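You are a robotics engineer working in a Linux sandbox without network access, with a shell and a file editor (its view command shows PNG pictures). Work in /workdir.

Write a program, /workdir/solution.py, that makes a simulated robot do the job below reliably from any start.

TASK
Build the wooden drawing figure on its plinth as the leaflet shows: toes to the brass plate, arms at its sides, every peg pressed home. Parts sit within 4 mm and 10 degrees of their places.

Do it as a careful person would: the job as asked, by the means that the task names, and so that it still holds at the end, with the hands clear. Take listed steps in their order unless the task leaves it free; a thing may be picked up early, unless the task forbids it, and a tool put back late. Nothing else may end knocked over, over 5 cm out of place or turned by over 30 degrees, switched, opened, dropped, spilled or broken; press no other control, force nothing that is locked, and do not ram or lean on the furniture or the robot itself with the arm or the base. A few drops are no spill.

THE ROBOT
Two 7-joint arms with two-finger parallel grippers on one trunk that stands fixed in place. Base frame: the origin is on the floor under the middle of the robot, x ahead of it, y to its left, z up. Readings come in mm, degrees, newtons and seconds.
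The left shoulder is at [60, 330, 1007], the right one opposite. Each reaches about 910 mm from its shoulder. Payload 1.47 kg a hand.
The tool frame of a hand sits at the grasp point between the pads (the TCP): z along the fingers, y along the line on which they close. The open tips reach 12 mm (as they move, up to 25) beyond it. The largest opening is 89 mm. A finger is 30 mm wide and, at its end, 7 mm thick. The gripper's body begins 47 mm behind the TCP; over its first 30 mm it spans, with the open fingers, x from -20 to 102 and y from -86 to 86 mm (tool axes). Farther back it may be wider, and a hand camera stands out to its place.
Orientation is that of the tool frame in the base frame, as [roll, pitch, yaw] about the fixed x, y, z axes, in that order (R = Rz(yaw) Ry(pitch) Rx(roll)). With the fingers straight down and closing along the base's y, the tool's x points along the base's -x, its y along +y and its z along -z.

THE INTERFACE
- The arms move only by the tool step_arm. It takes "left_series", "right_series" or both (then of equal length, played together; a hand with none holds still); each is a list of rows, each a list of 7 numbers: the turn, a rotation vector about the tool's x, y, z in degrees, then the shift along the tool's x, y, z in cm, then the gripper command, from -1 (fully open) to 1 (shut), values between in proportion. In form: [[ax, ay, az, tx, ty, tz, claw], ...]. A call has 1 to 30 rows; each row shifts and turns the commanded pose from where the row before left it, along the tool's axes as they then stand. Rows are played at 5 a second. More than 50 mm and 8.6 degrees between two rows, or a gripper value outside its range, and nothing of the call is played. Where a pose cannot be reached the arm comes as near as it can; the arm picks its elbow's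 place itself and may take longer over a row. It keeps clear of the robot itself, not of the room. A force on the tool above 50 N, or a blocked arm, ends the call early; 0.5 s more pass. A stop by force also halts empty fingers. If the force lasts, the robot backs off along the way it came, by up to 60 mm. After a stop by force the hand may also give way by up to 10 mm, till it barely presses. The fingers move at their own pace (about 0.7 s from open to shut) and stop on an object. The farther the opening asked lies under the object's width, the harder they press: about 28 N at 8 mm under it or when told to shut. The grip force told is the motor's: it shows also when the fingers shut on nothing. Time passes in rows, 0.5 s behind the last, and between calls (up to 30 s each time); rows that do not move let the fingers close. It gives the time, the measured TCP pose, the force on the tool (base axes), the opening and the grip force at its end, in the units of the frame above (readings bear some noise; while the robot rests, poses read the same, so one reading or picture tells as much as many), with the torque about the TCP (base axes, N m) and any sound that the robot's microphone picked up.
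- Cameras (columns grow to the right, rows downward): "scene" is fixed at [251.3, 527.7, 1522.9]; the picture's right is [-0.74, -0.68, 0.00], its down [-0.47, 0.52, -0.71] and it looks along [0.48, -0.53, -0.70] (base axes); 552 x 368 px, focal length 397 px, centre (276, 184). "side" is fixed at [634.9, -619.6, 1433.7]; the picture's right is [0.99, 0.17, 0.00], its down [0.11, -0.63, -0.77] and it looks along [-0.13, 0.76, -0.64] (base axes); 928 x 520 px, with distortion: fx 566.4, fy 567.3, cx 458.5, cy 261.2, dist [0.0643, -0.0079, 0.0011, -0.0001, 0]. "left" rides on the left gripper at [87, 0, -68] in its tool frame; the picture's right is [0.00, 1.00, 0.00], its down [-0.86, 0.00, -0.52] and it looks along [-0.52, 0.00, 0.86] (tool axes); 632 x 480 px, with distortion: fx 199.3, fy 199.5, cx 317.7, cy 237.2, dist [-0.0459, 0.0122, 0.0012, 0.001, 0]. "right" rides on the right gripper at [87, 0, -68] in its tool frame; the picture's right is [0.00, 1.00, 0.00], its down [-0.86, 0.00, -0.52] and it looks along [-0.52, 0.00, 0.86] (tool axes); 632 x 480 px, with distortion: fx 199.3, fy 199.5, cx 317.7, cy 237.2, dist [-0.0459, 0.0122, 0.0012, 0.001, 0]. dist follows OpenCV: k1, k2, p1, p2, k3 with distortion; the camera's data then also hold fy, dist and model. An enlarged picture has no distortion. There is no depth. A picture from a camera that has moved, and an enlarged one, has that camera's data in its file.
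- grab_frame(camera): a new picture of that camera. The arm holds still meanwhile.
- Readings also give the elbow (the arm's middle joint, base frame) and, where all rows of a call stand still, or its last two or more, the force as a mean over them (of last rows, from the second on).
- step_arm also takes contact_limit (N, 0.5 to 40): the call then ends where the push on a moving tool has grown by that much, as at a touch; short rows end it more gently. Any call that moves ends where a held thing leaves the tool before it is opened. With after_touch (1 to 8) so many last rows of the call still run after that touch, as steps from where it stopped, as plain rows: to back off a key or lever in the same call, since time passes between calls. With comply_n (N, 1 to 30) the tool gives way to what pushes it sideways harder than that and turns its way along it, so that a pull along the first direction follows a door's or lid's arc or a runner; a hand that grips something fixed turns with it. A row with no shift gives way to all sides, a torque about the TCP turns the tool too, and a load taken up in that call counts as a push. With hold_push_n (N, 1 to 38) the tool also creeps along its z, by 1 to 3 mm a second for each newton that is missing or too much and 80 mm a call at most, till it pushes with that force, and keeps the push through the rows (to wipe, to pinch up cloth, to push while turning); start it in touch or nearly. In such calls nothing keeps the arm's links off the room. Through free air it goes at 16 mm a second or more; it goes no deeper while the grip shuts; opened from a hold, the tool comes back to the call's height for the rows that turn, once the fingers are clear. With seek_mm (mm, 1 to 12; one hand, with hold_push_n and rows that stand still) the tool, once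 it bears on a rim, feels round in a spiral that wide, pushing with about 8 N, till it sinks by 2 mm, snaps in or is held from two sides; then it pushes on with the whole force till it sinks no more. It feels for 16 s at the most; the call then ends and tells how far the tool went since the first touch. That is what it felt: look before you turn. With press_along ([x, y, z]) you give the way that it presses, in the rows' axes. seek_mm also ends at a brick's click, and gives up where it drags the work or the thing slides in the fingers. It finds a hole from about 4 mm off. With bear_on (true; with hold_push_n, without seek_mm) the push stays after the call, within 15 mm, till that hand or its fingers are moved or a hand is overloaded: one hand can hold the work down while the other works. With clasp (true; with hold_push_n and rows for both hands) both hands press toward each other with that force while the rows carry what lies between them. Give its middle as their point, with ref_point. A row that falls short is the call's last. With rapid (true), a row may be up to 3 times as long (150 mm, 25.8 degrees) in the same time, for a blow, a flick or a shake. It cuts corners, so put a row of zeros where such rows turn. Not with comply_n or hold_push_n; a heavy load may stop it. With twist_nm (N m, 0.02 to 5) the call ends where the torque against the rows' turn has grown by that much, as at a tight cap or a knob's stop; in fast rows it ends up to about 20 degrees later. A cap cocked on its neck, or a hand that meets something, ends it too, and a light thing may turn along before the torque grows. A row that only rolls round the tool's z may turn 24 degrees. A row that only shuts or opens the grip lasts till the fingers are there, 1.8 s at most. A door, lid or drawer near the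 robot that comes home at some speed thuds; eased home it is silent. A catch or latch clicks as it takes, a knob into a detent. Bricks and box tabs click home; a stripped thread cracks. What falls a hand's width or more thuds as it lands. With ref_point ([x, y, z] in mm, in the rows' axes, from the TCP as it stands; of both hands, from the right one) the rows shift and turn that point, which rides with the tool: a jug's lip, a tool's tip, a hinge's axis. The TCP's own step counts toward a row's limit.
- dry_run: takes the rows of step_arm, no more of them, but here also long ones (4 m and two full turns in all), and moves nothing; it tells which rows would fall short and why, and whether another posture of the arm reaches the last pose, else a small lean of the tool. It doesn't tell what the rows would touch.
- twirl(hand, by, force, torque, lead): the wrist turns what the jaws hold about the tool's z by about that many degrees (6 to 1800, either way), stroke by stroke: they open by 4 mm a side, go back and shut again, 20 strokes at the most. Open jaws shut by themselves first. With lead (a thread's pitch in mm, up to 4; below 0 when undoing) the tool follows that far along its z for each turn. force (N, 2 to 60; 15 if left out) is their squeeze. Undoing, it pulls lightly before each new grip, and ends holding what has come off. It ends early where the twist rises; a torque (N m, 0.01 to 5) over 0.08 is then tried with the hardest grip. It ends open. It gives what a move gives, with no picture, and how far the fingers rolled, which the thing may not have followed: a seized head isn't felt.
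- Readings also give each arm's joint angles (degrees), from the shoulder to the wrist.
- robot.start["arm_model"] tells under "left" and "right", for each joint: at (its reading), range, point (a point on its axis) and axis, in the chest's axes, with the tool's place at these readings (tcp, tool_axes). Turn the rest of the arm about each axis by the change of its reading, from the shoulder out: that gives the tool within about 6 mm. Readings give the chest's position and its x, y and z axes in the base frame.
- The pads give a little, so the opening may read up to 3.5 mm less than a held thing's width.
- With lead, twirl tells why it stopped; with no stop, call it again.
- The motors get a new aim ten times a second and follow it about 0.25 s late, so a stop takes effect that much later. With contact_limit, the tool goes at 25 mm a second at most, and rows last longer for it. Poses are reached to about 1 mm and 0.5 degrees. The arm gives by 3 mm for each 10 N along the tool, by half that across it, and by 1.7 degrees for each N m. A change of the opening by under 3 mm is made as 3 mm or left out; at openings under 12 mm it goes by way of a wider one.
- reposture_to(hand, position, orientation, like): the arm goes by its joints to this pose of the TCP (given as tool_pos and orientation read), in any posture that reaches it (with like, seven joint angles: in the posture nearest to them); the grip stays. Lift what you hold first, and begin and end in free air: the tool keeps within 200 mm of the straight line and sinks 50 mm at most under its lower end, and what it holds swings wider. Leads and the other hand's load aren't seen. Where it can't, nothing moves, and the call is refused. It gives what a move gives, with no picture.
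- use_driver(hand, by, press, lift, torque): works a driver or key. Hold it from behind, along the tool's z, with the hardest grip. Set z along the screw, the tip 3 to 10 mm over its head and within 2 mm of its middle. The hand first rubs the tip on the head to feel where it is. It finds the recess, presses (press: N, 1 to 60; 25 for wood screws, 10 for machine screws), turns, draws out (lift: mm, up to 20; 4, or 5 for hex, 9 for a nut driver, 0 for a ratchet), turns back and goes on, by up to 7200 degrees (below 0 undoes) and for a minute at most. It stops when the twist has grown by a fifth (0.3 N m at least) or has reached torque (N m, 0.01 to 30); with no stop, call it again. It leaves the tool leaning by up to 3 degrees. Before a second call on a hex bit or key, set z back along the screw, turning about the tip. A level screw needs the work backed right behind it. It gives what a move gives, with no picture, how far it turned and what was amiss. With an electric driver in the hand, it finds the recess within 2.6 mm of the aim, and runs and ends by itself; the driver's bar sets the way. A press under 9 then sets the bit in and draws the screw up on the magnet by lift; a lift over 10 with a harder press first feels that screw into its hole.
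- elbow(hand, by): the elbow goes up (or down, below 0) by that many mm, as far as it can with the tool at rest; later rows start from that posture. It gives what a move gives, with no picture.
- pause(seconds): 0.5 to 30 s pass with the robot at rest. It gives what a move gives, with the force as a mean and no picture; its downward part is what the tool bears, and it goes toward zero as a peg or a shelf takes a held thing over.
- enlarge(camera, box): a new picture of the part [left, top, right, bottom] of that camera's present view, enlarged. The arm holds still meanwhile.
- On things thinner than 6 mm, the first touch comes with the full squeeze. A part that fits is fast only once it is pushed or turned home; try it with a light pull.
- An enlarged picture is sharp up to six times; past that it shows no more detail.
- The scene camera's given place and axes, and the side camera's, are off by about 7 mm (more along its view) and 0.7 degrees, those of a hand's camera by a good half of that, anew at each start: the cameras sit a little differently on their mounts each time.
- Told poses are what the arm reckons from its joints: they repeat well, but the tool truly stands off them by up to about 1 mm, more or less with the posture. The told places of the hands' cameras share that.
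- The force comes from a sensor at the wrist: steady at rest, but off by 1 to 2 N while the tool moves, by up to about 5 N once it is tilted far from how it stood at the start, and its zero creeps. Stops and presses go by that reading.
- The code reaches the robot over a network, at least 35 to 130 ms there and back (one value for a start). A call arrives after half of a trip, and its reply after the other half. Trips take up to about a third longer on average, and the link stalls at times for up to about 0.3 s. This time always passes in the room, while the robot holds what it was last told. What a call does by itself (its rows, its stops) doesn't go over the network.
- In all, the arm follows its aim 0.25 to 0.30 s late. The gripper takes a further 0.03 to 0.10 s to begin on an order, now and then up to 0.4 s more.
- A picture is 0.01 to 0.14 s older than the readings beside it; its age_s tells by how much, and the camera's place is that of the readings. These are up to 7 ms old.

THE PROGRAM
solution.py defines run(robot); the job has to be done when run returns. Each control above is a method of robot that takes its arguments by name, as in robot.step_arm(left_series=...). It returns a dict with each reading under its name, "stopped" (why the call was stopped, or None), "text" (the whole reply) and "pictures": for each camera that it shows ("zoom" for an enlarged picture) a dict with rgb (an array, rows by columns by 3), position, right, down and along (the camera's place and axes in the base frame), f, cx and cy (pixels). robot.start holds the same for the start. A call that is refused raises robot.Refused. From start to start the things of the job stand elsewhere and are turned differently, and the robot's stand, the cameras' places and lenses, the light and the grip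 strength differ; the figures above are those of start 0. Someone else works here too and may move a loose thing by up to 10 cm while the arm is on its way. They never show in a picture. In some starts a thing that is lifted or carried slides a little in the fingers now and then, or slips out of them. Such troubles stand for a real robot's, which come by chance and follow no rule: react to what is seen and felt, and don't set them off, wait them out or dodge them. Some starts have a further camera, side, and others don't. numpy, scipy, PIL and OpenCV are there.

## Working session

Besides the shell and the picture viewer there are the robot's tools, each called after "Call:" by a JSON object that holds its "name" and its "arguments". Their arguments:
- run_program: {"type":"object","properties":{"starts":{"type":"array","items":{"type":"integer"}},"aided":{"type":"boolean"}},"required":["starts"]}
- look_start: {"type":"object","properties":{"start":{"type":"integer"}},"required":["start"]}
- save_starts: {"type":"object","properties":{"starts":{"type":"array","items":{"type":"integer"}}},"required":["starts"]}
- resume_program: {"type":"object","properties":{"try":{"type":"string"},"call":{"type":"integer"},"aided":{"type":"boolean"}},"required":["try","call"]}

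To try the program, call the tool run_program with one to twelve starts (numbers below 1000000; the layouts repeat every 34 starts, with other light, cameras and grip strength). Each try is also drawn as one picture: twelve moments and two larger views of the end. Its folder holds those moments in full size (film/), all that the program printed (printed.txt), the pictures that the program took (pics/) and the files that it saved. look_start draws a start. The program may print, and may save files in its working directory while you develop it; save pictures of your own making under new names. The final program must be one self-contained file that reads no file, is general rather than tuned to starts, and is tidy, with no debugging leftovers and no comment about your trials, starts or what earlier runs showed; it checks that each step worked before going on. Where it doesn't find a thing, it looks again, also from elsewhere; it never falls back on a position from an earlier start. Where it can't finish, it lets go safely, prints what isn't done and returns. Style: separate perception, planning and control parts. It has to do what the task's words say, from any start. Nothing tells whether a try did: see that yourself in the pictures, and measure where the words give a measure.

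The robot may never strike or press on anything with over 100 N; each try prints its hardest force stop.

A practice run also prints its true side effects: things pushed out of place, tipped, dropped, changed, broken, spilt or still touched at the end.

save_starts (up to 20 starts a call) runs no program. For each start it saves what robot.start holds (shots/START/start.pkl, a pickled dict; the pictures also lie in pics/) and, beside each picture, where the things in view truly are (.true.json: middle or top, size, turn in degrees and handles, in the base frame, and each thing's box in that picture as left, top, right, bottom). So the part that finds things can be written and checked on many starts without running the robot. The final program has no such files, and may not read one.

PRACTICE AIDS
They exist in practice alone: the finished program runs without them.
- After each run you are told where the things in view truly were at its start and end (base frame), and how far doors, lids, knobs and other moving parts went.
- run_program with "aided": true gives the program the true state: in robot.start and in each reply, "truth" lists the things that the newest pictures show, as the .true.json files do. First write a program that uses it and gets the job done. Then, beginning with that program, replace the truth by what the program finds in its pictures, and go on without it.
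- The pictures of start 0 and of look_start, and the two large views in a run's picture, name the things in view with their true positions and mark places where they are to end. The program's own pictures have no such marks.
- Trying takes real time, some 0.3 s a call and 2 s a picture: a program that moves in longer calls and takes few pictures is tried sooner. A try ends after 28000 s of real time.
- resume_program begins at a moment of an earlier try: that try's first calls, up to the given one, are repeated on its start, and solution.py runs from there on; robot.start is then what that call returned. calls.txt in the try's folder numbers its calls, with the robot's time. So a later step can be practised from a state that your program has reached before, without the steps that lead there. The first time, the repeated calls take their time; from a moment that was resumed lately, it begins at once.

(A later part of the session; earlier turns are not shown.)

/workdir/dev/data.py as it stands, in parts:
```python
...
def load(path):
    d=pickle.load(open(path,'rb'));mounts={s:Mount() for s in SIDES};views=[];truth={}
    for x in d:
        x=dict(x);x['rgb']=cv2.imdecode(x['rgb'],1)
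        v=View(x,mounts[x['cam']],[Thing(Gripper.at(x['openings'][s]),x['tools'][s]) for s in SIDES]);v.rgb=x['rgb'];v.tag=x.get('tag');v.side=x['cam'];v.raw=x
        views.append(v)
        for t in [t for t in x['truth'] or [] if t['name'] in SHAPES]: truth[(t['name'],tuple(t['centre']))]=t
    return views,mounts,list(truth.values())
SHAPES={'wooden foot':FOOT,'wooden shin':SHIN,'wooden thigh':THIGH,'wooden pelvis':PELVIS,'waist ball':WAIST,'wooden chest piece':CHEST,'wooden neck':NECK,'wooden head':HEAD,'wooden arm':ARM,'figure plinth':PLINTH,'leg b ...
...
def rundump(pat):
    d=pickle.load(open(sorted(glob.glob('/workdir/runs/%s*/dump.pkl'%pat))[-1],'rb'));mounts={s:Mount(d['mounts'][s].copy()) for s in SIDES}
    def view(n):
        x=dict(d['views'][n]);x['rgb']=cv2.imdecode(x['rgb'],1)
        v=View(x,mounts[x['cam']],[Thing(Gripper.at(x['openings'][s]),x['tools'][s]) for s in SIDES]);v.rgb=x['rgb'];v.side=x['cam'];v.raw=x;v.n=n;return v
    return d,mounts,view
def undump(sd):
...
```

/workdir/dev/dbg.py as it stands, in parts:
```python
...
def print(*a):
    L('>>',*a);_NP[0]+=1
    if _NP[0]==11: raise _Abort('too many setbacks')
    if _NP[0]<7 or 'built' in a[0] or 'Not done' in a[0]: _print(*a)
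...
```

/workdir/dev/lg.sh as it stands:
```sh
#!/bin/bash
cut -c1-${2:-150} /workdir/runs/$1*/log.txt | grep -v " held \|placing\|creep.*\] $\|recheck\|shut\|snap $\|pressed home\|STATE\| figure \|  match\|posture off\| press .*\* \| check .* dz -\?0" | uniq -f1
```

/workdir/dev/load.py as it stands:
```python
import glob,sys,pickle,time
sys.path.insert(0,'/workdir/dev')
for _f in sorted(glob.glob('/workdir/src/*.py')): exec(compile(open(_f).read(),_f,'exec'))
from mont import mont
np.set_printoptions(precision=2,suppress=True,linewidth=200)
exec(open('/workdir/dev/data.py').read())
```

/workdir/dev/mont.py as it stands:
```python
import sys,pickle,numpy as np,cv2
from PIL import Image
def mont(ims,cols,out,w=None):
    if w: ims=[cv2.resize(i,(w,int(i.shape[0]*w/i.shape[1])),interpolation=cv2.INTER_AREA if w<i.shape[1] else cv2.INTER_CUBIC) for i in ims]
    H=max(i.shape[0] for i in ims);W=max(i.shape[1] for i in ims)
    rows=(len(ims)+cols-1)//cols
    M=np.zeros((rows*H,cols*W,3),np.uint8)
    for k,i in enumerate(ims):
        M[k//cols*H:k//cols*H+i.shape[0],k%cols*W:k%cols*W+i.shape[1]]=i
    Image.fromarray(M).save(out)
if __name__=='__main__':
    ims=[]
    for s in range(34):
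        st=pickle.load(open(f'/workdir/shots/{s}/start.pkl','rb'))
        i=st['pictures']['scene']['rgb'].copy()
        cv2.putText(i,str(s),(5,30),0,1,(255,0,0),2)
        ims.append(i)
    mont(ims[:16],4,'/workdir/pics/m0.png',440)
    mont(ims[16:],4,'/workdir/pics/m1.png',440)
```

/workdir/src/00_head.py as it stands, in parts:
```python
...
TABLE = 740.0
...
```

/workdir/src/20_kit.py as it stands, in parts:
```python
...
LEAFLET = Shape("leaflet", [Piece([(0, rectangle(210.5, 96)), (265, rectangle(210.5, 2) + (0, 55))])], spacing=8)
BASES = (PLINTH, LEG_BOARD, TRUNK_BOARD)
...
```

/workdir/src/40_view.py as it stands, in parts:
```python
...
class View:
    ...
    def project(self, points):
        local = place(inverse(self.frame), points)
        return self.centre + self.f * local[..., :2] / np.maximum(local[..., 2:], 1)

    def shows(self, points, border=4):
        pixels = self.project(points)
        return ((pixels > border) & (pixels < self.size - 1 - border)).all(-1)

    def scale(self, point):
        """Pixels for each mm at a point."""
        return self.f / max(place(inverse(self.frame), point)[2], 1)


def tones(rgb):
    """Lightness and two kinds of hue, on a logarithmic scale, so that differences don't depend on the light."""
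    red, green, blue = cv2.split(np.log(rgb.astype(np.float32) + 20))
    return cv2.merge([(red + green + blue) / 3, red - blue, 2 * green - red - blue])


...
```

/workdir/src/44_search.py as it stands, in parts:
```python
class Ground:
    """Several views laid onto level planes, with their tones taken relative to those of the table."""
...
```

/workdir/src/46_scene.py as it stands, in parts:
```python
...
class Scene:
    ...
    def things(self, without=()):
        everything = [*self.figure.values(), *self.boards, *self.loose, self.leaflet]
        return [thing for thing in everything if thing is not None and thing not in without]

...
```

```bash
cd /workdir; cat src/44_search.py
```

```text
class Ground:
    """Several views laid onto level planes, with their tones taken relative to those of the table."""

    CORNER, CELL, SIZE = np.array([340.0, -680.0]), 2.0, (320, 680)
    HEIGHTS = TABLE + np.array([9, 15, 23, 33, 45])

    def __init__(self, views):
        self.views = views
        self.cells = self.CORNER + self.CELL * np.moveaxis(np.indices(self.SIZE), 0, -1)
        points = self._plane(TABLE)[::4, ::4]
        self.table_tones = []
        for view in views:
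            colours = sample(view.colours, view.project(points))[view.shows(points)]
            self.table_tones.append(np.median(colours[colours[:, 1] >= np.percentile(colours[:, 1], 65)], axis=0))

    def _plane(self, z):
        return np.dstack([self.cells, np.full(self.SIZE, z)])

    def _layers(self, images, z):
        points = self._plane(z)
        layers = np.array([sample(image, view.project(points)) for view, image in zip(self.views, images)])
        layers[~np.array([view.shows(points, 1) for view in self.views])] = np.nan
        return layers

    def tones(self, z):
        """The median over the views; black where none shows the place."""
        layers = np.sort(self._layers([view.colours - tone for view, tone in zip(self.views, self.table_tones)], z), axis=0)
        counts = np.isfinite(layers).sum(0, keepdims=True)
        return np.nan_to_num(np.take_along_axis(layers, np.maximum(counts - 1, 0) // 2, 0)[0], nan=-2)

    def rectangles(self, feature, half_x, half_y, headings, count):
        """The best places for a rectangle that is full of a feature while its surroundings are not."""
        feature, cell = cv2.resize(feature, None, fx=0.5, fy=0.5, interpolation=cv2.INTER_AREA), 2 * self.CELL
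        reach = int((np.hypot(half_x, half_y) + 30) / cell)
        offsets = cell * np.moveaxis(np.mgrid[-reach:reach + 1, -reach:reach + 1], 0, -1)
        scores = []
        for angle in headings:
            outside = (np.abs(offsets @ turn(Z, angle)[:2, :2]) - (half_x, half_y)).max(-1)
            inner, ring = np.clip(0.5 - outside / cell, 0, 1), np.clip(2.5 - np.abs(outside - 9) / cell, 0, 1)
            scores.append(cv2.filter2D(feature, -1, inner / inner.sum() - ring / ring.sum()))
        scores, middles = np.array(scores), self.cells[::2, ::2] + self.CELL / 2
        for _ in range(count):
            n, row, column = np.unravel_index(np.argmax(scores), scores.shape)
            yield pose(turn(Z, headings[n]), [*middles[row, column], TABLE])
            scores[:, np.linalg.norm(middles - middles[row, column], axis=-1) < 0.9 * (half_x + half_y)] = -1

    def lightness(self, known):
        """For each of several heights, how much lighter than the table the wood is there, leaving out what is known."""
        images = []
        for view, tone in zip(self.views, self.table_tones):
            light, hue, green = cv2.split(view.colours - np.float32(tone))
            wooden = (np.abs(green) < 0.3) & (light > -0.6) & ((hue > -0.5 * tone[1]) | (light > 0.1))
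            weight = cv2.GaussianBlur(np.float32(wooden), (0, 0), 25) + 0.05
            image = np.where(wooden, light - cv2.GaussianBlur(light * wooden, (0, 0), 25) / weight, -0.15)
            image = np.clip(image, -0.3, 0.3).astype(np.float32)
            for thing in known + view.grippers:
                for hull in thing.shape.hulls[(1 + (thing.shape is PLINTH)) * (thing.shape in BASES):]:
                    corners = place(thing.pose, hull.corners)
                    if place(inverse(view.frame), corners)[:, 2].min() > 20:
                        cv2.fillConvexPoly(image, cv2.convexHull(np.int32(view.project(corners))), np.nan)
            images.append(image)
        layers = [self._layers(images, z) for z in self.HEIGHTS]
        return [(np.nansum(layer, 0) - 0.02) / (np.isfinite(layer).sum(0) + 0.7) for layer in layers]

    def blobs(self, lightness, width):
        """The middles of light patches of about a given width, the clearest first."""
        sigma = 0.3 * width / self.CELL
        response = np.array([cv2.GaussianBlur(layer, (0, 0), sigma) - cv2.GaussianBlur(layer, (0, 0), 2 * sigma)
                             for layer in lightness], np.float32)
        best = response.max(0)
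        size = 2 * int(0.3 * width / self.CELL) + 1
        rows, columns = np.nonzero((best == cv2.dilate(best, np.ones((size, size), np.uint8))) & (best > 0.01))
        points = np.c_[self.cells[rows, columns], self.HEIGHTS[response.argmax(0)[rows, columns]] - 5]
        return points[np.argsort(-best[rows, columns])]


def spread_directions(count):
    n = np.arange(count) + 0.5
    z, angle = 1 - 2 * n / count, n * np.pi * (3 - np.sqrt(5))
    return np.c_[np.sqrt(1 - z ** 2) * np.cos(angle), np.sqrt(1 - z ** 2) * np.sin(angle), z]


class Templates:
    """The outlines of one shape from all sides, to find it near a place however it is turned."""

    POINTS, BINS, WINDOW = 40, 12, 8

    def __init__(self, shape):
        self.shape, self.cell = shape, max(1.2, shape.radius / 15)
        self.directions = spread_directions(300)
        self.points, self.tangents = np.zeros((2, len(self.directions), self.POINTS, 3))
        for n, direction in enumerate(self.directions):
            points, tangents, _ = outline(shape, shape.middle + 1000 * direction, 150)
            chosen = np.linspace(0, len(points) - 1, self.POINTS).astype(int)
            self.points[n], self.tangents[n] = points[chosen] - shape.middle, tangents[chosen]
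        spins = np.radians(np.arange(0, 360 / shape.symmetry, 15) if shape.symmetry else [0])
        axes = np.array([turn_onto(Z, axis) for axis in spread_directions(220 if shape.symmetry else 400)])
        self.rotations = (axes[:, None] @ about(2, spins)).reshape(-1, 3, 3)
        self.rest = -(self.rotations[:, 2] @ (shape.corners - shape.middle).T).min(1)

    @classmethod
    @functools.cache
    def of(cls, shape):
        return cls(shape)

    def _responses(self, view, centre, axes, known):
        """For each direction, how clearly an edge shows in each cell of a small map around a place."""
        half = int(self.shape.radius / self.cell) + self.WINDOW + 2
        size, fine = 2 * half + 1, 2 * int(np.ceil(view.scale(centre) * self.cell / 2))

        def grid(factor):
            steps = ((np.arange(size * factor) + 0.5) / factor - 0.5 - half) * self.cell
            return centre + steps[:, None, None] * axes[1] + steps[:, None] * axes[0]

        colours = cv2.resize(sample(view.colours, view.project(grid(fine))), (2 * size,) * 2, interpolation=cv2.INTER_AREA)
        tensor = edge_tensor(colours - cv2.GaussianBlur(colours, (0, 0), 2.5), 0.7)
        cells = grid(1).reshape(-1, 3)
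        unseen = hidden(cells + 6 * axes[2], view.eye, known + view.grippers, 1.0) | ~view.shows(cells)
        responses = []
        for angle in np.arange(self.BINS) * np.pi / self.BINS:
            strength = cv2.dilate(edge_strength(tensor, np.cos(angle), np.sin(angle)), np.ones((2, 2), np.uint8))[1::2, 1::2]
            responses.append(np.where(unseen.reshape(size, size), 0.3, strength ** 2 / (strength ** 2 + 0.02 ** 2)))
        return np.uint8(255 * np.array(responses)), half

    def _scores(self, view, centre, known):
        """For each rotation and each shift across the line of sight, how well the outline matches."""
        sight = unit(view.eye - centre)
        axes = turn_onto(Z, sight).T
        responses, half = self._responses(view, centre, axes, known)
        nearest = np.argmax(sight @ self.rotations @ self.directions.T, axis=1)
        onto = np.swapaxes(axes[:2] @ self.rotations, 1, 2)
        cells = np.round(self.points[nearest] @ onto / self.cell).astype(int) + half - self.WINDOW
        along = self.tangents[nearest] @ onto
        bins = np.round(np.arctan2(along[..., 0], -along[..., 1]) / np.pi * self.BINS).astype(int) % self.BINS
        windows = np.lib.stride_tricks.sliding_window_view(responses, (2 * self.WINDOW + 1,) * 2, (1, 2))
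        scores = np.zeros((len(cells), *windows.shape[-2:]), np.uint16)
        for n in range(self.POINTS):
            scores += windows[bins[:, n], cells[:, n, 1], cells[:, n, 0]]
        return scores / np.float32(255 * self.POINTS), axes

    def guesses(self, centre, views, known, count):
        """The likeliest poses near a place, all different, each with its score."""
        maps = [self._scores(view, centre, known) for view in views]
        promising = np.argsort(-sum(scores.max((1, 2)) for scores, _ in maps))[:200]
        shifts = np.moveaxis(np.mgrid[-7:8, -7:8, -4:5], 0, -1).reshape(-1, 3)
        total = 0
        for scores, axes in maps:
            columns, rows = np.clip(np.round(axes[:2] @ shifts.T).astype(int) + self.WINDOW, 0, 2 * self.WINDOW)
            total = total + scores[promising][:, rows, columns] / len(maps)
        middles = centre + shifts * self.cell
        total[middles[:, 2] < TABLE + self.rest[promising, None] - 2 * self.cell] = 0
        found = []
        for n in np.argsort(-total.max(1)):
            rotation, middle = self.rotations[promising[n]], middles[np.argmax(total[n])]
            frame = pose(rotation, middle - rotation @ self.shape.middle)
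            if all(unlike(self.shape, frame, taken)[1] > 28 for _, taken in found):
                found.append((float(total[n].max()), frame))
            if len(found) == count:
                break
        return found


def likenesses(shape, frame, near):
    """The poses in which a shape looks as it does in a given one; of a round shape's, the nearest to another pose."""
    if shape.symmetry:
        return [frame @ pose(turn(Z, 360 * n / shape.symmetry)) for n in range(shape.symmetry)]
    return [pose(turn_onto(near[:3, 2], frame[:3, 2]) @ near[:3, :3], frame[:3, 3])]


def unlike(shape, a, b):
    """How far a shape's middle is shifted, and by what angle it is turned, between two poses."""
    return (np.linalg.norm(place(a, shape.middle) - place(b, shape.middle)),
            min(apart(like, b)[1] for like in likenesses(shape, a, b)))


def best_views(point, views, known, count):
    """The views that show a place largest, with nothing known in the way."""
    probes = point + 8 * np.array([X, -X, Y, -Y, Z])
    shares = [(view.shows(probes, 10) & ~hidden(probes, view.eye, known + view.grippers, 0)).mean() for view in views]
    ranked = sorted(zip(shares, views), key=lambda pair: -pair[0] * pair[1].scale(point))
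    return [view for share, view in ranked if share > 0.5][:count]


def toppled(thing):
    """The pose nearby in which a thing lies lowest on a level top."""
    tilts = np.radians(np.moveaxis(np.mgrid[-9:10, -9:10, :1], 0, -1).reshape(-1, 3))
    rotations = Rotation.from_rotvec(tilts).as_matrix() @ thing.pose[:3, :3]
    heights = -(rotations[:, 2] @ (thing.shape.corners - thing.shape.middle).T).min(1)
    rotation = rotations[np.argmin(heights + 1.5 * np.linalg.norm(tilts, axis=1))]
    return pose(rotation, thing.middle - rotation @ thing.shape.middle)


def match_near(shape, centre, views, known, close=False, expected=()):
    """The pose near a place in which a shape best fits the views, as a thing, with its agreement.

    Close views show the arm's own error, so they are fitted too. Expected poses are tried beside the likeliest."""
    views = best_views(centre, views, known, 5)

    def fit(frame, tilt=90.0):
        thing, trial = Thing(shape, frame), [copy.copy(view) for view in views]
        ties = [Rest(thing), Tie(thing, frame, (50, 50, 50, tilt, tilt, 90), axes=frame[:3, :3].T)]
        Adjustment([thing], trial, known, ties, trial if close else ()).run((4, 3, 2.5, 2, 2, 1.5, 1.2, 1, 1), 80)
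        return agreement(thing, trial, known, 0.6), thing

    guesses = Templates.of(shape).guesses(centre, views[:4], known, 5) if views else []
    frames = [*expected, *(frame for score, frame in guesses if score > max(0.45, 0.88 * guesses[0][0]))]
    best = max(map(fit, frames), key=lambda pair: pair[0], default=(0.0, None))
    if best[0] > 0.3:
        best = max(best, fit(toppled(best[1]), 0.5), key=lambda pair: pair[0])
    return best
```

```bash
cd /workdir; grep -h "match\|survey\|>>" runs/038_start27/log.txt | head -24 | cut -c1-130; echo; grep -h "match waist\|survey\|>>" runs/038_start28/log.txt | head -40 | cut -c1-130; echo;  dev/lg.sh 038_start11 | head -16
```

```text
 116   match chest 0.93 [ 659. -261.  754.] [ 659. -259.  755.] lean 83 [10, 11]
 132   match foot 0.33 [ 522. -152.  751.] [ 519. -154.  755.] lean 79 [12, 13]
 132   match neck 0.86 [ 522. -152.  751.] [ 523. -151.  752.] lean 180 [12, 13]
 159   match foot 0.77 [627. 328. 749.] [627. 327. 749.] lean 93 [14, 15]
 181   match foot 0.16 [ 926. -134.  754.] [ 926. -134.  752.] lean 49 [16, 17]
 181 surveyed cpu 25 missing ['foot'] plinth [660.   22.9] -82.8 leaflet [832. 231.] -90
 368 surveyed cpu 14 missing ['foot'] plinth [660.1  23.3] -82.8 leaflet [833. 231.] -90
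 368 >> foot: it was not found
 452 surveyed cpu 17 missing ['foot'] plinth [660.2  23.3] -82.8 leaflet [832. 231.] -90
 452 >> foot: it was not found
 569   match foot 0.09 [ 994. -185.  778.] [ 997. -186.  777.] lean 98 [56, 57]
 579   match foot 0.13 [ 803. -506.  754.] [ 804. -504.  753.] lean 141 [58, 59]
 590   match foot 0.08 [ 794. -498.  761.] [ 794. -498.  760.] lean 146 [60, 61]
 601   match foot 0.05 [ 779. -485.  771.] [ 778. -484.  771.] lean 135 [62, 63]
 612   match foot 0.06 [ 779. -482.  774.] [ 779. -481.  773.] lean 144 [64, 65]
 625   match foot 0.10 [ 545. -493.  776.] [ 544. -493.  776.] lean 139 [66, 67]
 625 surveyed cpu 23 missing ['foot'] plinth [660.   23.1] -82.8 leaflet [833. 231.] -90
 625 >> foot: it was not found
 745   match foot 0.69 [651.   7. 770.] [651.   6. 772.] lean 2 [76, 77]
 745 surveyed cpu 28 missing ['foot'] plinth [660.1  23.2] -82.7 leaflet [833. 231.] -90
 745 >> foot: it was not found
 848   match foot 0.25 [ 945. -128.  755.] [ 948. -129.  757.] lean 44 [86, 87]
 855   match foot 0.10 [ 923. -143.  772.] [ 925. -142.  771.] lean 39 [88, 89]
 872   match foot 0.12 [ 919. -147.  768.] [ 920. -148.  768.] lean 134 [90, 91]

 149   match waist ball 0.37 [597. 331. 749.] [594. 325. 754.] lean 178 [12, 13]
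 173   match waist ball 0.91 [481. -95. 755.] [480. -94. 755.] lean 111 [14, 15]
 220 surveyed cpu 32 missing [] plinth [542.7  47.3] 161.0 leaflet [781. 229.] -90
 978   match waist ball 0.16 [ 515. -308.  754.] [ 517. -308.  753.] lean 76 [95, 96]
1055 surveyed cpu 12 missing ['waist ball'] plinth [542.7  47.3] 160.9 leaflet [782. 230.] -90
1055 >> waist ball: it was not found
1136 surveyed cpu 12 missing ['waist ball'] plinth [542.7  47.4] 160.9 leaflet [782. 230.] -90
1136 >> waist ball: it was not found
1226 surveyed cpu 13 missing ['waist ball'] plinth [542.7  47.2] 160.9 leaflet [782. 230.] -90
1226 >> waist ball: it was not found
1310 surveyed cpu 14 missing ['waist ball'] plinth [542.8  47.3] 160.9 leaflet [782. 229.] -90
1310 >> waist ball: it was not found
1425   match waist ball 0.95 [ 537. -326.  752.] [ 537. -323.  752.] lean 53 [137, 138]
1425 surveyed cpu 14 missing [] plinth [543.   47.3] 160.9 leaflet [782. 230.] -90
1919 >> The figure is built.

 263 surveyed cpu 31 missing [] plinth [713.5  31.9] -87.0 leaflet [885. 228.] -90
 263 PLAN foot lean 92 [532. 306. 749.] left HANDOVER cost 9.98 w 8.30 open 24.30 tilt 3 cpu 2
 283 HANDOVER [614.   7. 860.] w 16.10 gap 6.16
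 305 handed right
 343 creep right [ 0.3 -0.3  4.9] F [-0.6  0.3  0.9] STOP
 346 press 2 3.3:3 -1.9:2(2,1) -1.9:2 lat 2.6 off [-0.4 -0.5]
 346 seated foot 0.68 [-0.2  0.1 -0.3] [ 1.1 -1.8  0.6] v [34, 35]
 355 seated foot 0.71 [-0.2 -0.   0.3] [0.5 0.3 0.3] v [36, 37]
 355 DONE left foot
 355 plan NONE
 355 >> foot: there is no way to take it
 450 surveyed cpu 13 missing [] plinth [713.2  31.8] -87.0 leaflet [884. 229.] -90
 450 plan NONE
 450 >> foot: there is no way to take it
 533 surveyed cpu 13 missing [] plinth [713.5  31.8] -87.1 leaflet [884. 229.] -90
 533 plan NONE
```

```bash
cd /workdir; sed -n '/DONE pelvis/,/1055 surv/p' runs/038_start28/log.txt | cut -c1-150; cat > /tmp/a.py <<'EOF'
exec(open('/workdir/dev/load.py').read())
ims=[]
for run,c,ns in (('038_start27',(537,223,764),(0,1,2,3)),('038_start11',(670,335,750),(0,1,2,3)),('038_start28',(537,-323,752),(101,102,103,104))):
    d,mounts,view=rundump(run);c=np.array(c,float)
    for n in ns:
        v=view(n);p=v.project(c);r=int(75*v.scale(c))
        im=cv2.getRectSubPix(v.rgb,(2*r,2*r),tuple(map(float,p))) if v.shows(c) else v.rgb
        ims.append(cv2.resize(im,(380,380),interpolation=cv2.INTER_CUBIC))
cv2.imwrite('/tmp/o.png',np.vstack([np.hstack(ims[i:i+4]) for i in range(0,len(ims),4)])[...,::-1])
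EOF
python3 /tmp/a.py
```

```text
 925 DONE pelvis
 925 STATE state_0924.pkl 924.6 waist ball
 925 PLAN waist ball lean 111 [480. -94. 755.] right MOVE cost 11.95 w 27.88 open 43.88 tilt 0 cpu 5
 950 recheck waist ball 0.90 [ 0.8 -0.7 -0.1] [0.1 0.  0.1] v 94
 954 creep right [-0.1  0.1  0.5] F [0.1 0.1 0.3] 
 955 shut right 28.40
 958 LAY
 968 creep right [-0.4 -0.5  0.8] F [-0.1 -0.2  0.1] 
 978   match waist ball 0.16 [ 515. -308.  754.] [ 517. -308.  753.] lean 76 [95, 96]
1055 recheck chest 0.77 [-0.7 -1.6  0.6] [ 0.8 -1.5 -1.6] v 97
1055 surveyed cpu 12 missing ['waist ball'] plinth [542.7  47.3] 160.9 leaflet [782. 230.] -90
```

View /tmp/o.png

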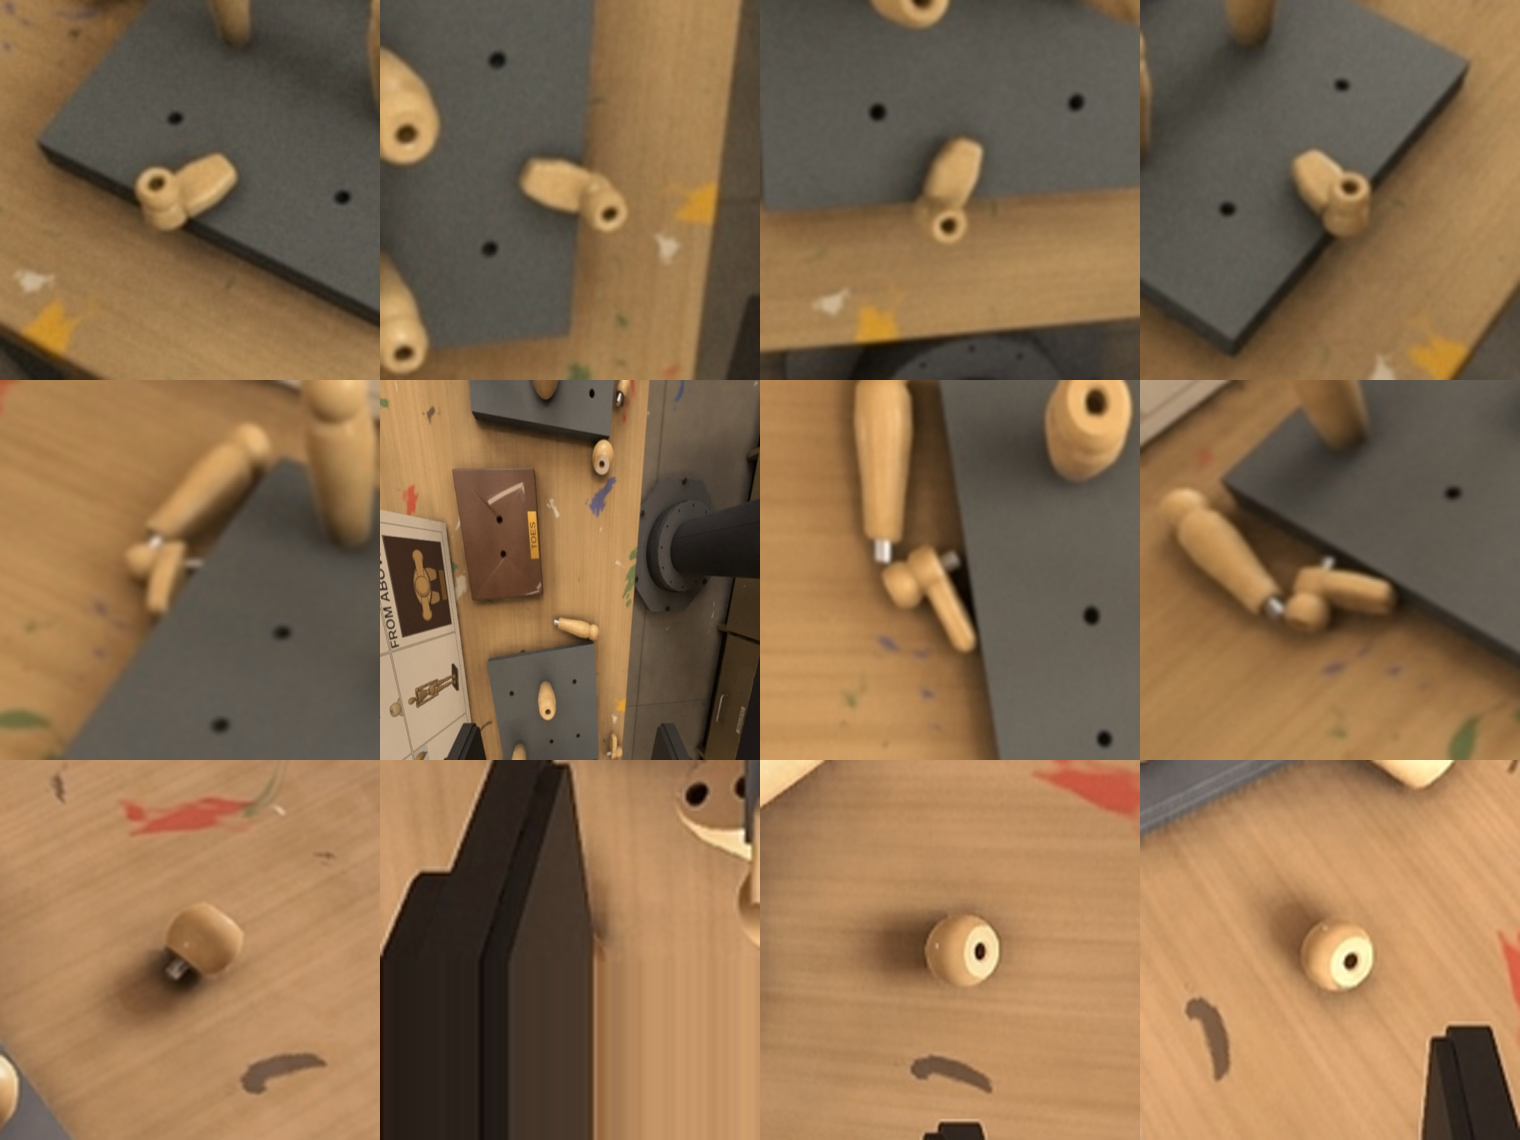

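```bash
cd /workdir; sed -n '71,104p' src/40_view.py; cat > dev/s9.py <<'EOF'
# survey cases from full runs: (label, views, known things, true lying parts)
def surveys(pats=('031_start*','037_start*','038_start*','039_start*','04*'),every=False):
    for pat in pats:
      for path in sorted(glob.glob('/workdir/runs/'+pat)):
        run=path.split('/')[-1];d,mounts,view=rundump(run[:-1]+'['+run[-1]+']')
        ev=[e for e in d['events'] if e[0]=='survey']
        for k,e in enumerate(ev[:3] if not every else ev):
            ns=[n for n in range(e[1],e[2]) if abs(d['views'][n]['f']/d['views'][0]['f']-1)<.02 or 0][:8]
            ns=[n for n in ns if n<e[1]+10];views=[view(n) for n in ns];sc=undump(e[3]);T={}
            for v in views:
                for t in v.raw['truth'] or []: T[t['name'],tuple(np.round(np.array(t['centre'])/3))]=t
            sc.loose=[p for p in sc.loose if p.base is not None];kn=sc.things()
            true=[]
            for t in T.values():
                if t['name'] in SHAPES and SHAPES[t['name']] not in (*BASES,LEAFLET) and min([np.linalg.norm(p.middle-t['centre']) for p in kn]+[np.linalg.norm(c-t['centre']) for _,c in true])>8: true.append((SHAPES[t['name']],np.array(t['centre'],float)))
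            yield '%s#%d'%(run,k),views,sc,true
EOF
cat > /tmp/a.py <<'EOF'
exec(open('/workdir/dev/load.py').read());exec(open('/workdir/dev/s9.py').read())
def table_mask(G):
    light,hue,green=np.moveaxis(G.tones(TABLE),-1,0)
    wood=np.uint8((np.abs(light)<.45)&(np.abs(hue)<.16)&(np.abs(green)<.12))
    wood=cv2.morphologyEx(wood,cv2.MORPH_OPEN,np.ones((5,5),np.uint8))
    return wood
ims=[]
for name,views,sc,true in surveys(('038_start*','037_start*')):
    if not name.endswith('#0'): continue
    G=Ground(views);w=table_mask(G);t=G.tones(TABLE)
    im=np.uint8(np.clip(128+np.dstack([t[...,0]+t[...,1]/2,t[...,0]+t[...,2]/2,t[...,0]-t[...,1]/2])*110,0,255));im[w>0]=im[w>0]*.6+np.array([0,100,0])
    for s,c in true: cv2.circle(im,tuple(int(x) for x in ((c[:2]-G.CORNER)/G.CELL)[::-1]),9,(255,0,0),1)
    ims.append(im[::-1,::-1]);print(name,len(views),len(true))
    if len(ims)==8: break
cv2.imwrite('/tmp/o.png',np.vstack([np.hstack(ims[i:i+2]) for i in range(0,len(ims),2)])[...,::-1])
EOF
python3 /tmp/a.py
```

```text
def edge_strength(tensor, nx, ny):
    """How clearly the picture shows an edge with a given normal."""
    xx, xy, yy = tensor[..., 0], tensor[..., 1], tensor[..., 2]
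    across = np.maximum(xx * nx ** 2 + 2 * xy * nx * ny + yy * ny ** 2, 0)
    return np.maximum(np.sqrt(across) - np.sqrt(np.maximum(xx + yy - across, 0)), 0)


def sample(image, pixels):
    return cv2.remap(image, pixels.astype(np.float32), None, cv2.INTER_LINEAR, borderMode=cv2.BORDER_REPLICATE)


def hidden(points, eye, things, margin):
    """Which points have one of the things between them and the eye."""
    result = np.zeros(len(points), bool)
    for thing in things:
        back = inverse(thing.pose)
        origins, local_eye = place(back, points), place(back, eye)
        rays = unit(local_eye - origins)
        if not passes_near(origins, rays, thing.shape, margin).any():
            continue
        for hull in thing.shape.hulls:
            near = np.nonzero(passes_near(origins, rays, hull, margin) & ~result)[0]
            if len(near):
                entry, leave = hull.span(origins[near], rays[near], margin)
                distance = np.linalg.norm(local_eye - origins[near], axis=1)
                result[near] = (entry < leave) & (leave > 1 + 3 * max(margin, 0)) & (leave < distance)
    return result


def passes_near(origins, rays, solid, margin):
    offsets = solid.middle - origins
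    along = np.maximum(np.sum(offsets * rays, axis=1), 0)
    return np.sum(offsets ** 2, axis=1) - along ** 2 < (solid.radius + max(margin, 0)) ** 2
038_start11#0 8 7
038_start27#0 8 4
038_start28#0 8 5
038_start31#0 8 5
038_start5#0 8 6
038_start9#0 8 6
037_start15#0 8 3
037_start21#0 8 2
```

View /tmp/o.png

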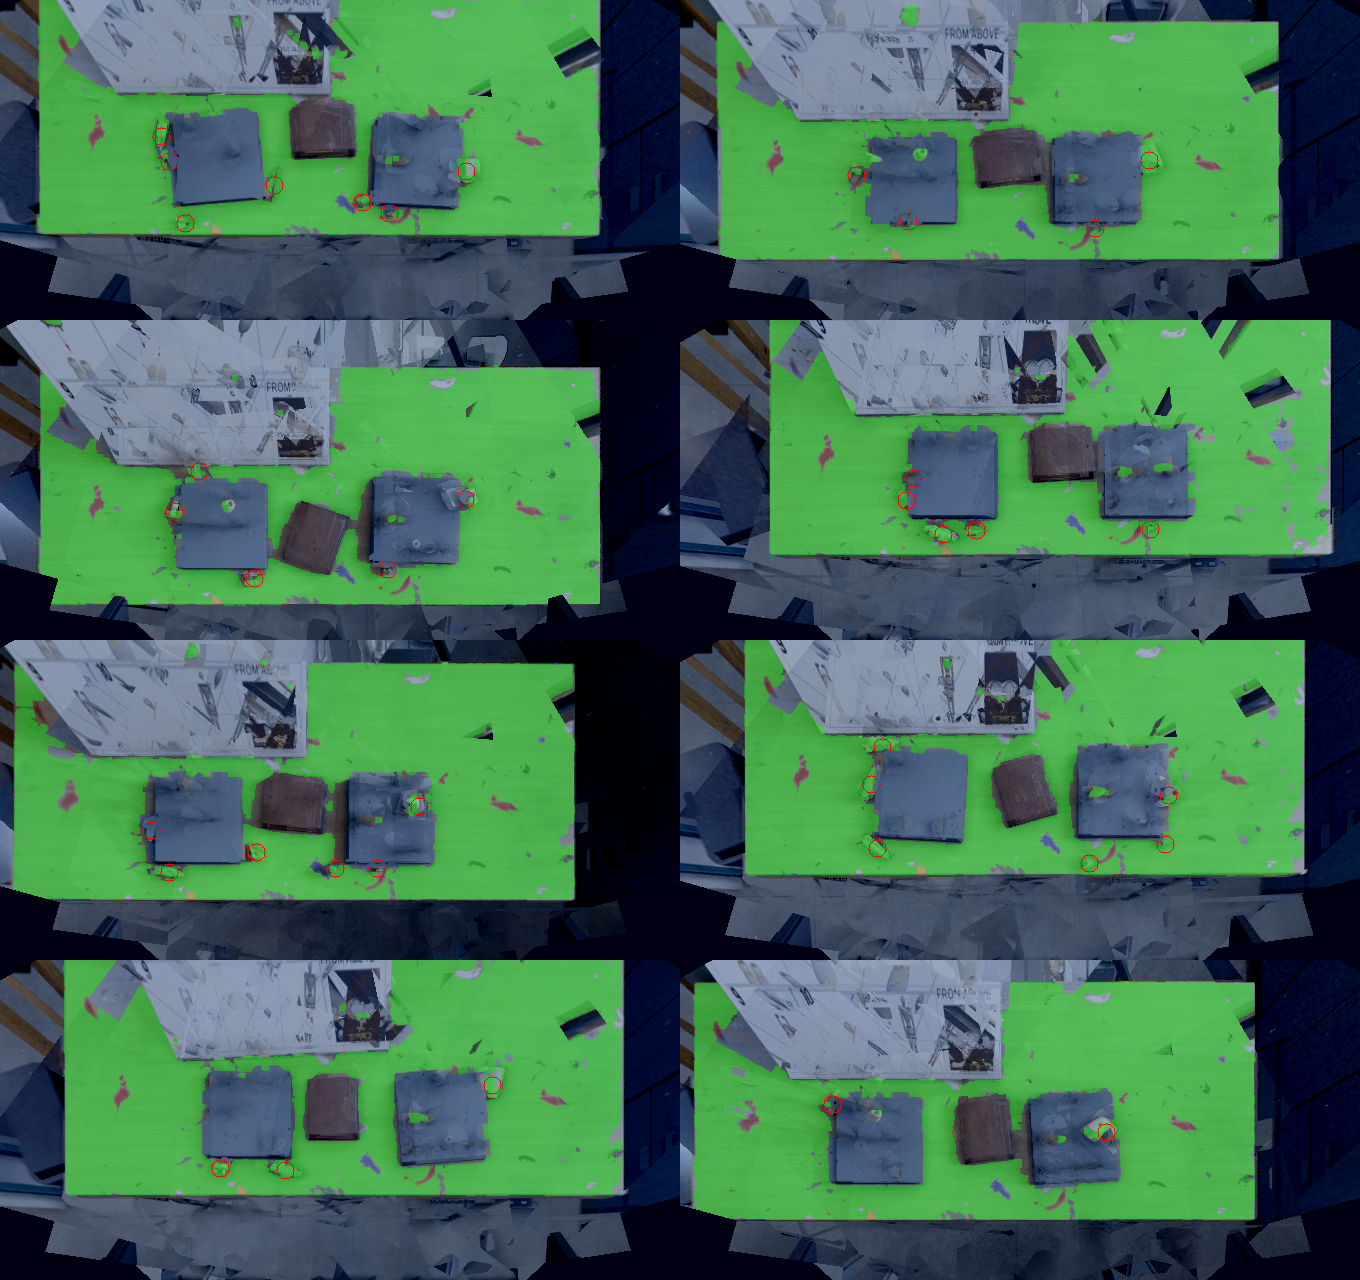

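```bash
cd /workdir; wc -l src/*.py; ls dev runs | head -120
```

```text
   102 src/00_head.py
   133 src/10_shapes.py
   100 src/20_kit.py
   174 src/30_robot.py
   104 src/40_view.py
   180 src/42_fit.py
   212 src/44_search.py
   273 src/46_scene.py
   157 src/60_space.py
   430 src/70_grips.py
   154 src/80_hand.py
   123 src/85_rig.py
   451 src/90_job.py
  2593 total
dev:
base.py
c1.py
c2.py
c3.py
c5.py
c6.py
c7.py
c8.py
c9.py
calib.py
ctl0.py
data.py
dbg.py
e1.py
e10.py
e11.py
e2.py
e3.py
e4.py
e5.py
e6.py
e7.py
e8.py
e9.py
ed.py
fake.py
fitc.py
g1.py
kin.py
kin0.py
lg.sh
lib.py
load.py
ly.py
lying.pkl
m1.py
m2.py
m3.py
mk.sh
mont.py
ov.py
p1.py
p2.py
p3.py
p4.py
p5.py
r1.py
r2.py
r3.py
r4.py
rect.py
s9.py
scenes.pkl
summ.py
t1.py
t2.py
t3.py
t4.py
t5.py
t6.py
truth.py
x1.py
x2.py
x3.py
x4.py
x5.py
x6.py
x7.py
x8.py

runs:
003_start0
004_start11
005_start11
006_start14
007_start14
008_start14
009_start14
010_start48
011_start14
012_start48
013_start48
014_start48
015_start116
015_start82
016_start116
016_start82
017_start150
018_start150
019_start150
020_start0
021_start1
022_start34
022_start35
022_start36
022_start37
022_start38
022_start39
022_start40
022_start41
022_start42
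022_start43
023_start14
024_start14
025_start14
026_start14
027_start14
028_start14
029_start14
030_start14
031_start15
031_start21
031_start26
031_start3
032_start14
033_start14
034_start14
035_start14
035_start48
```

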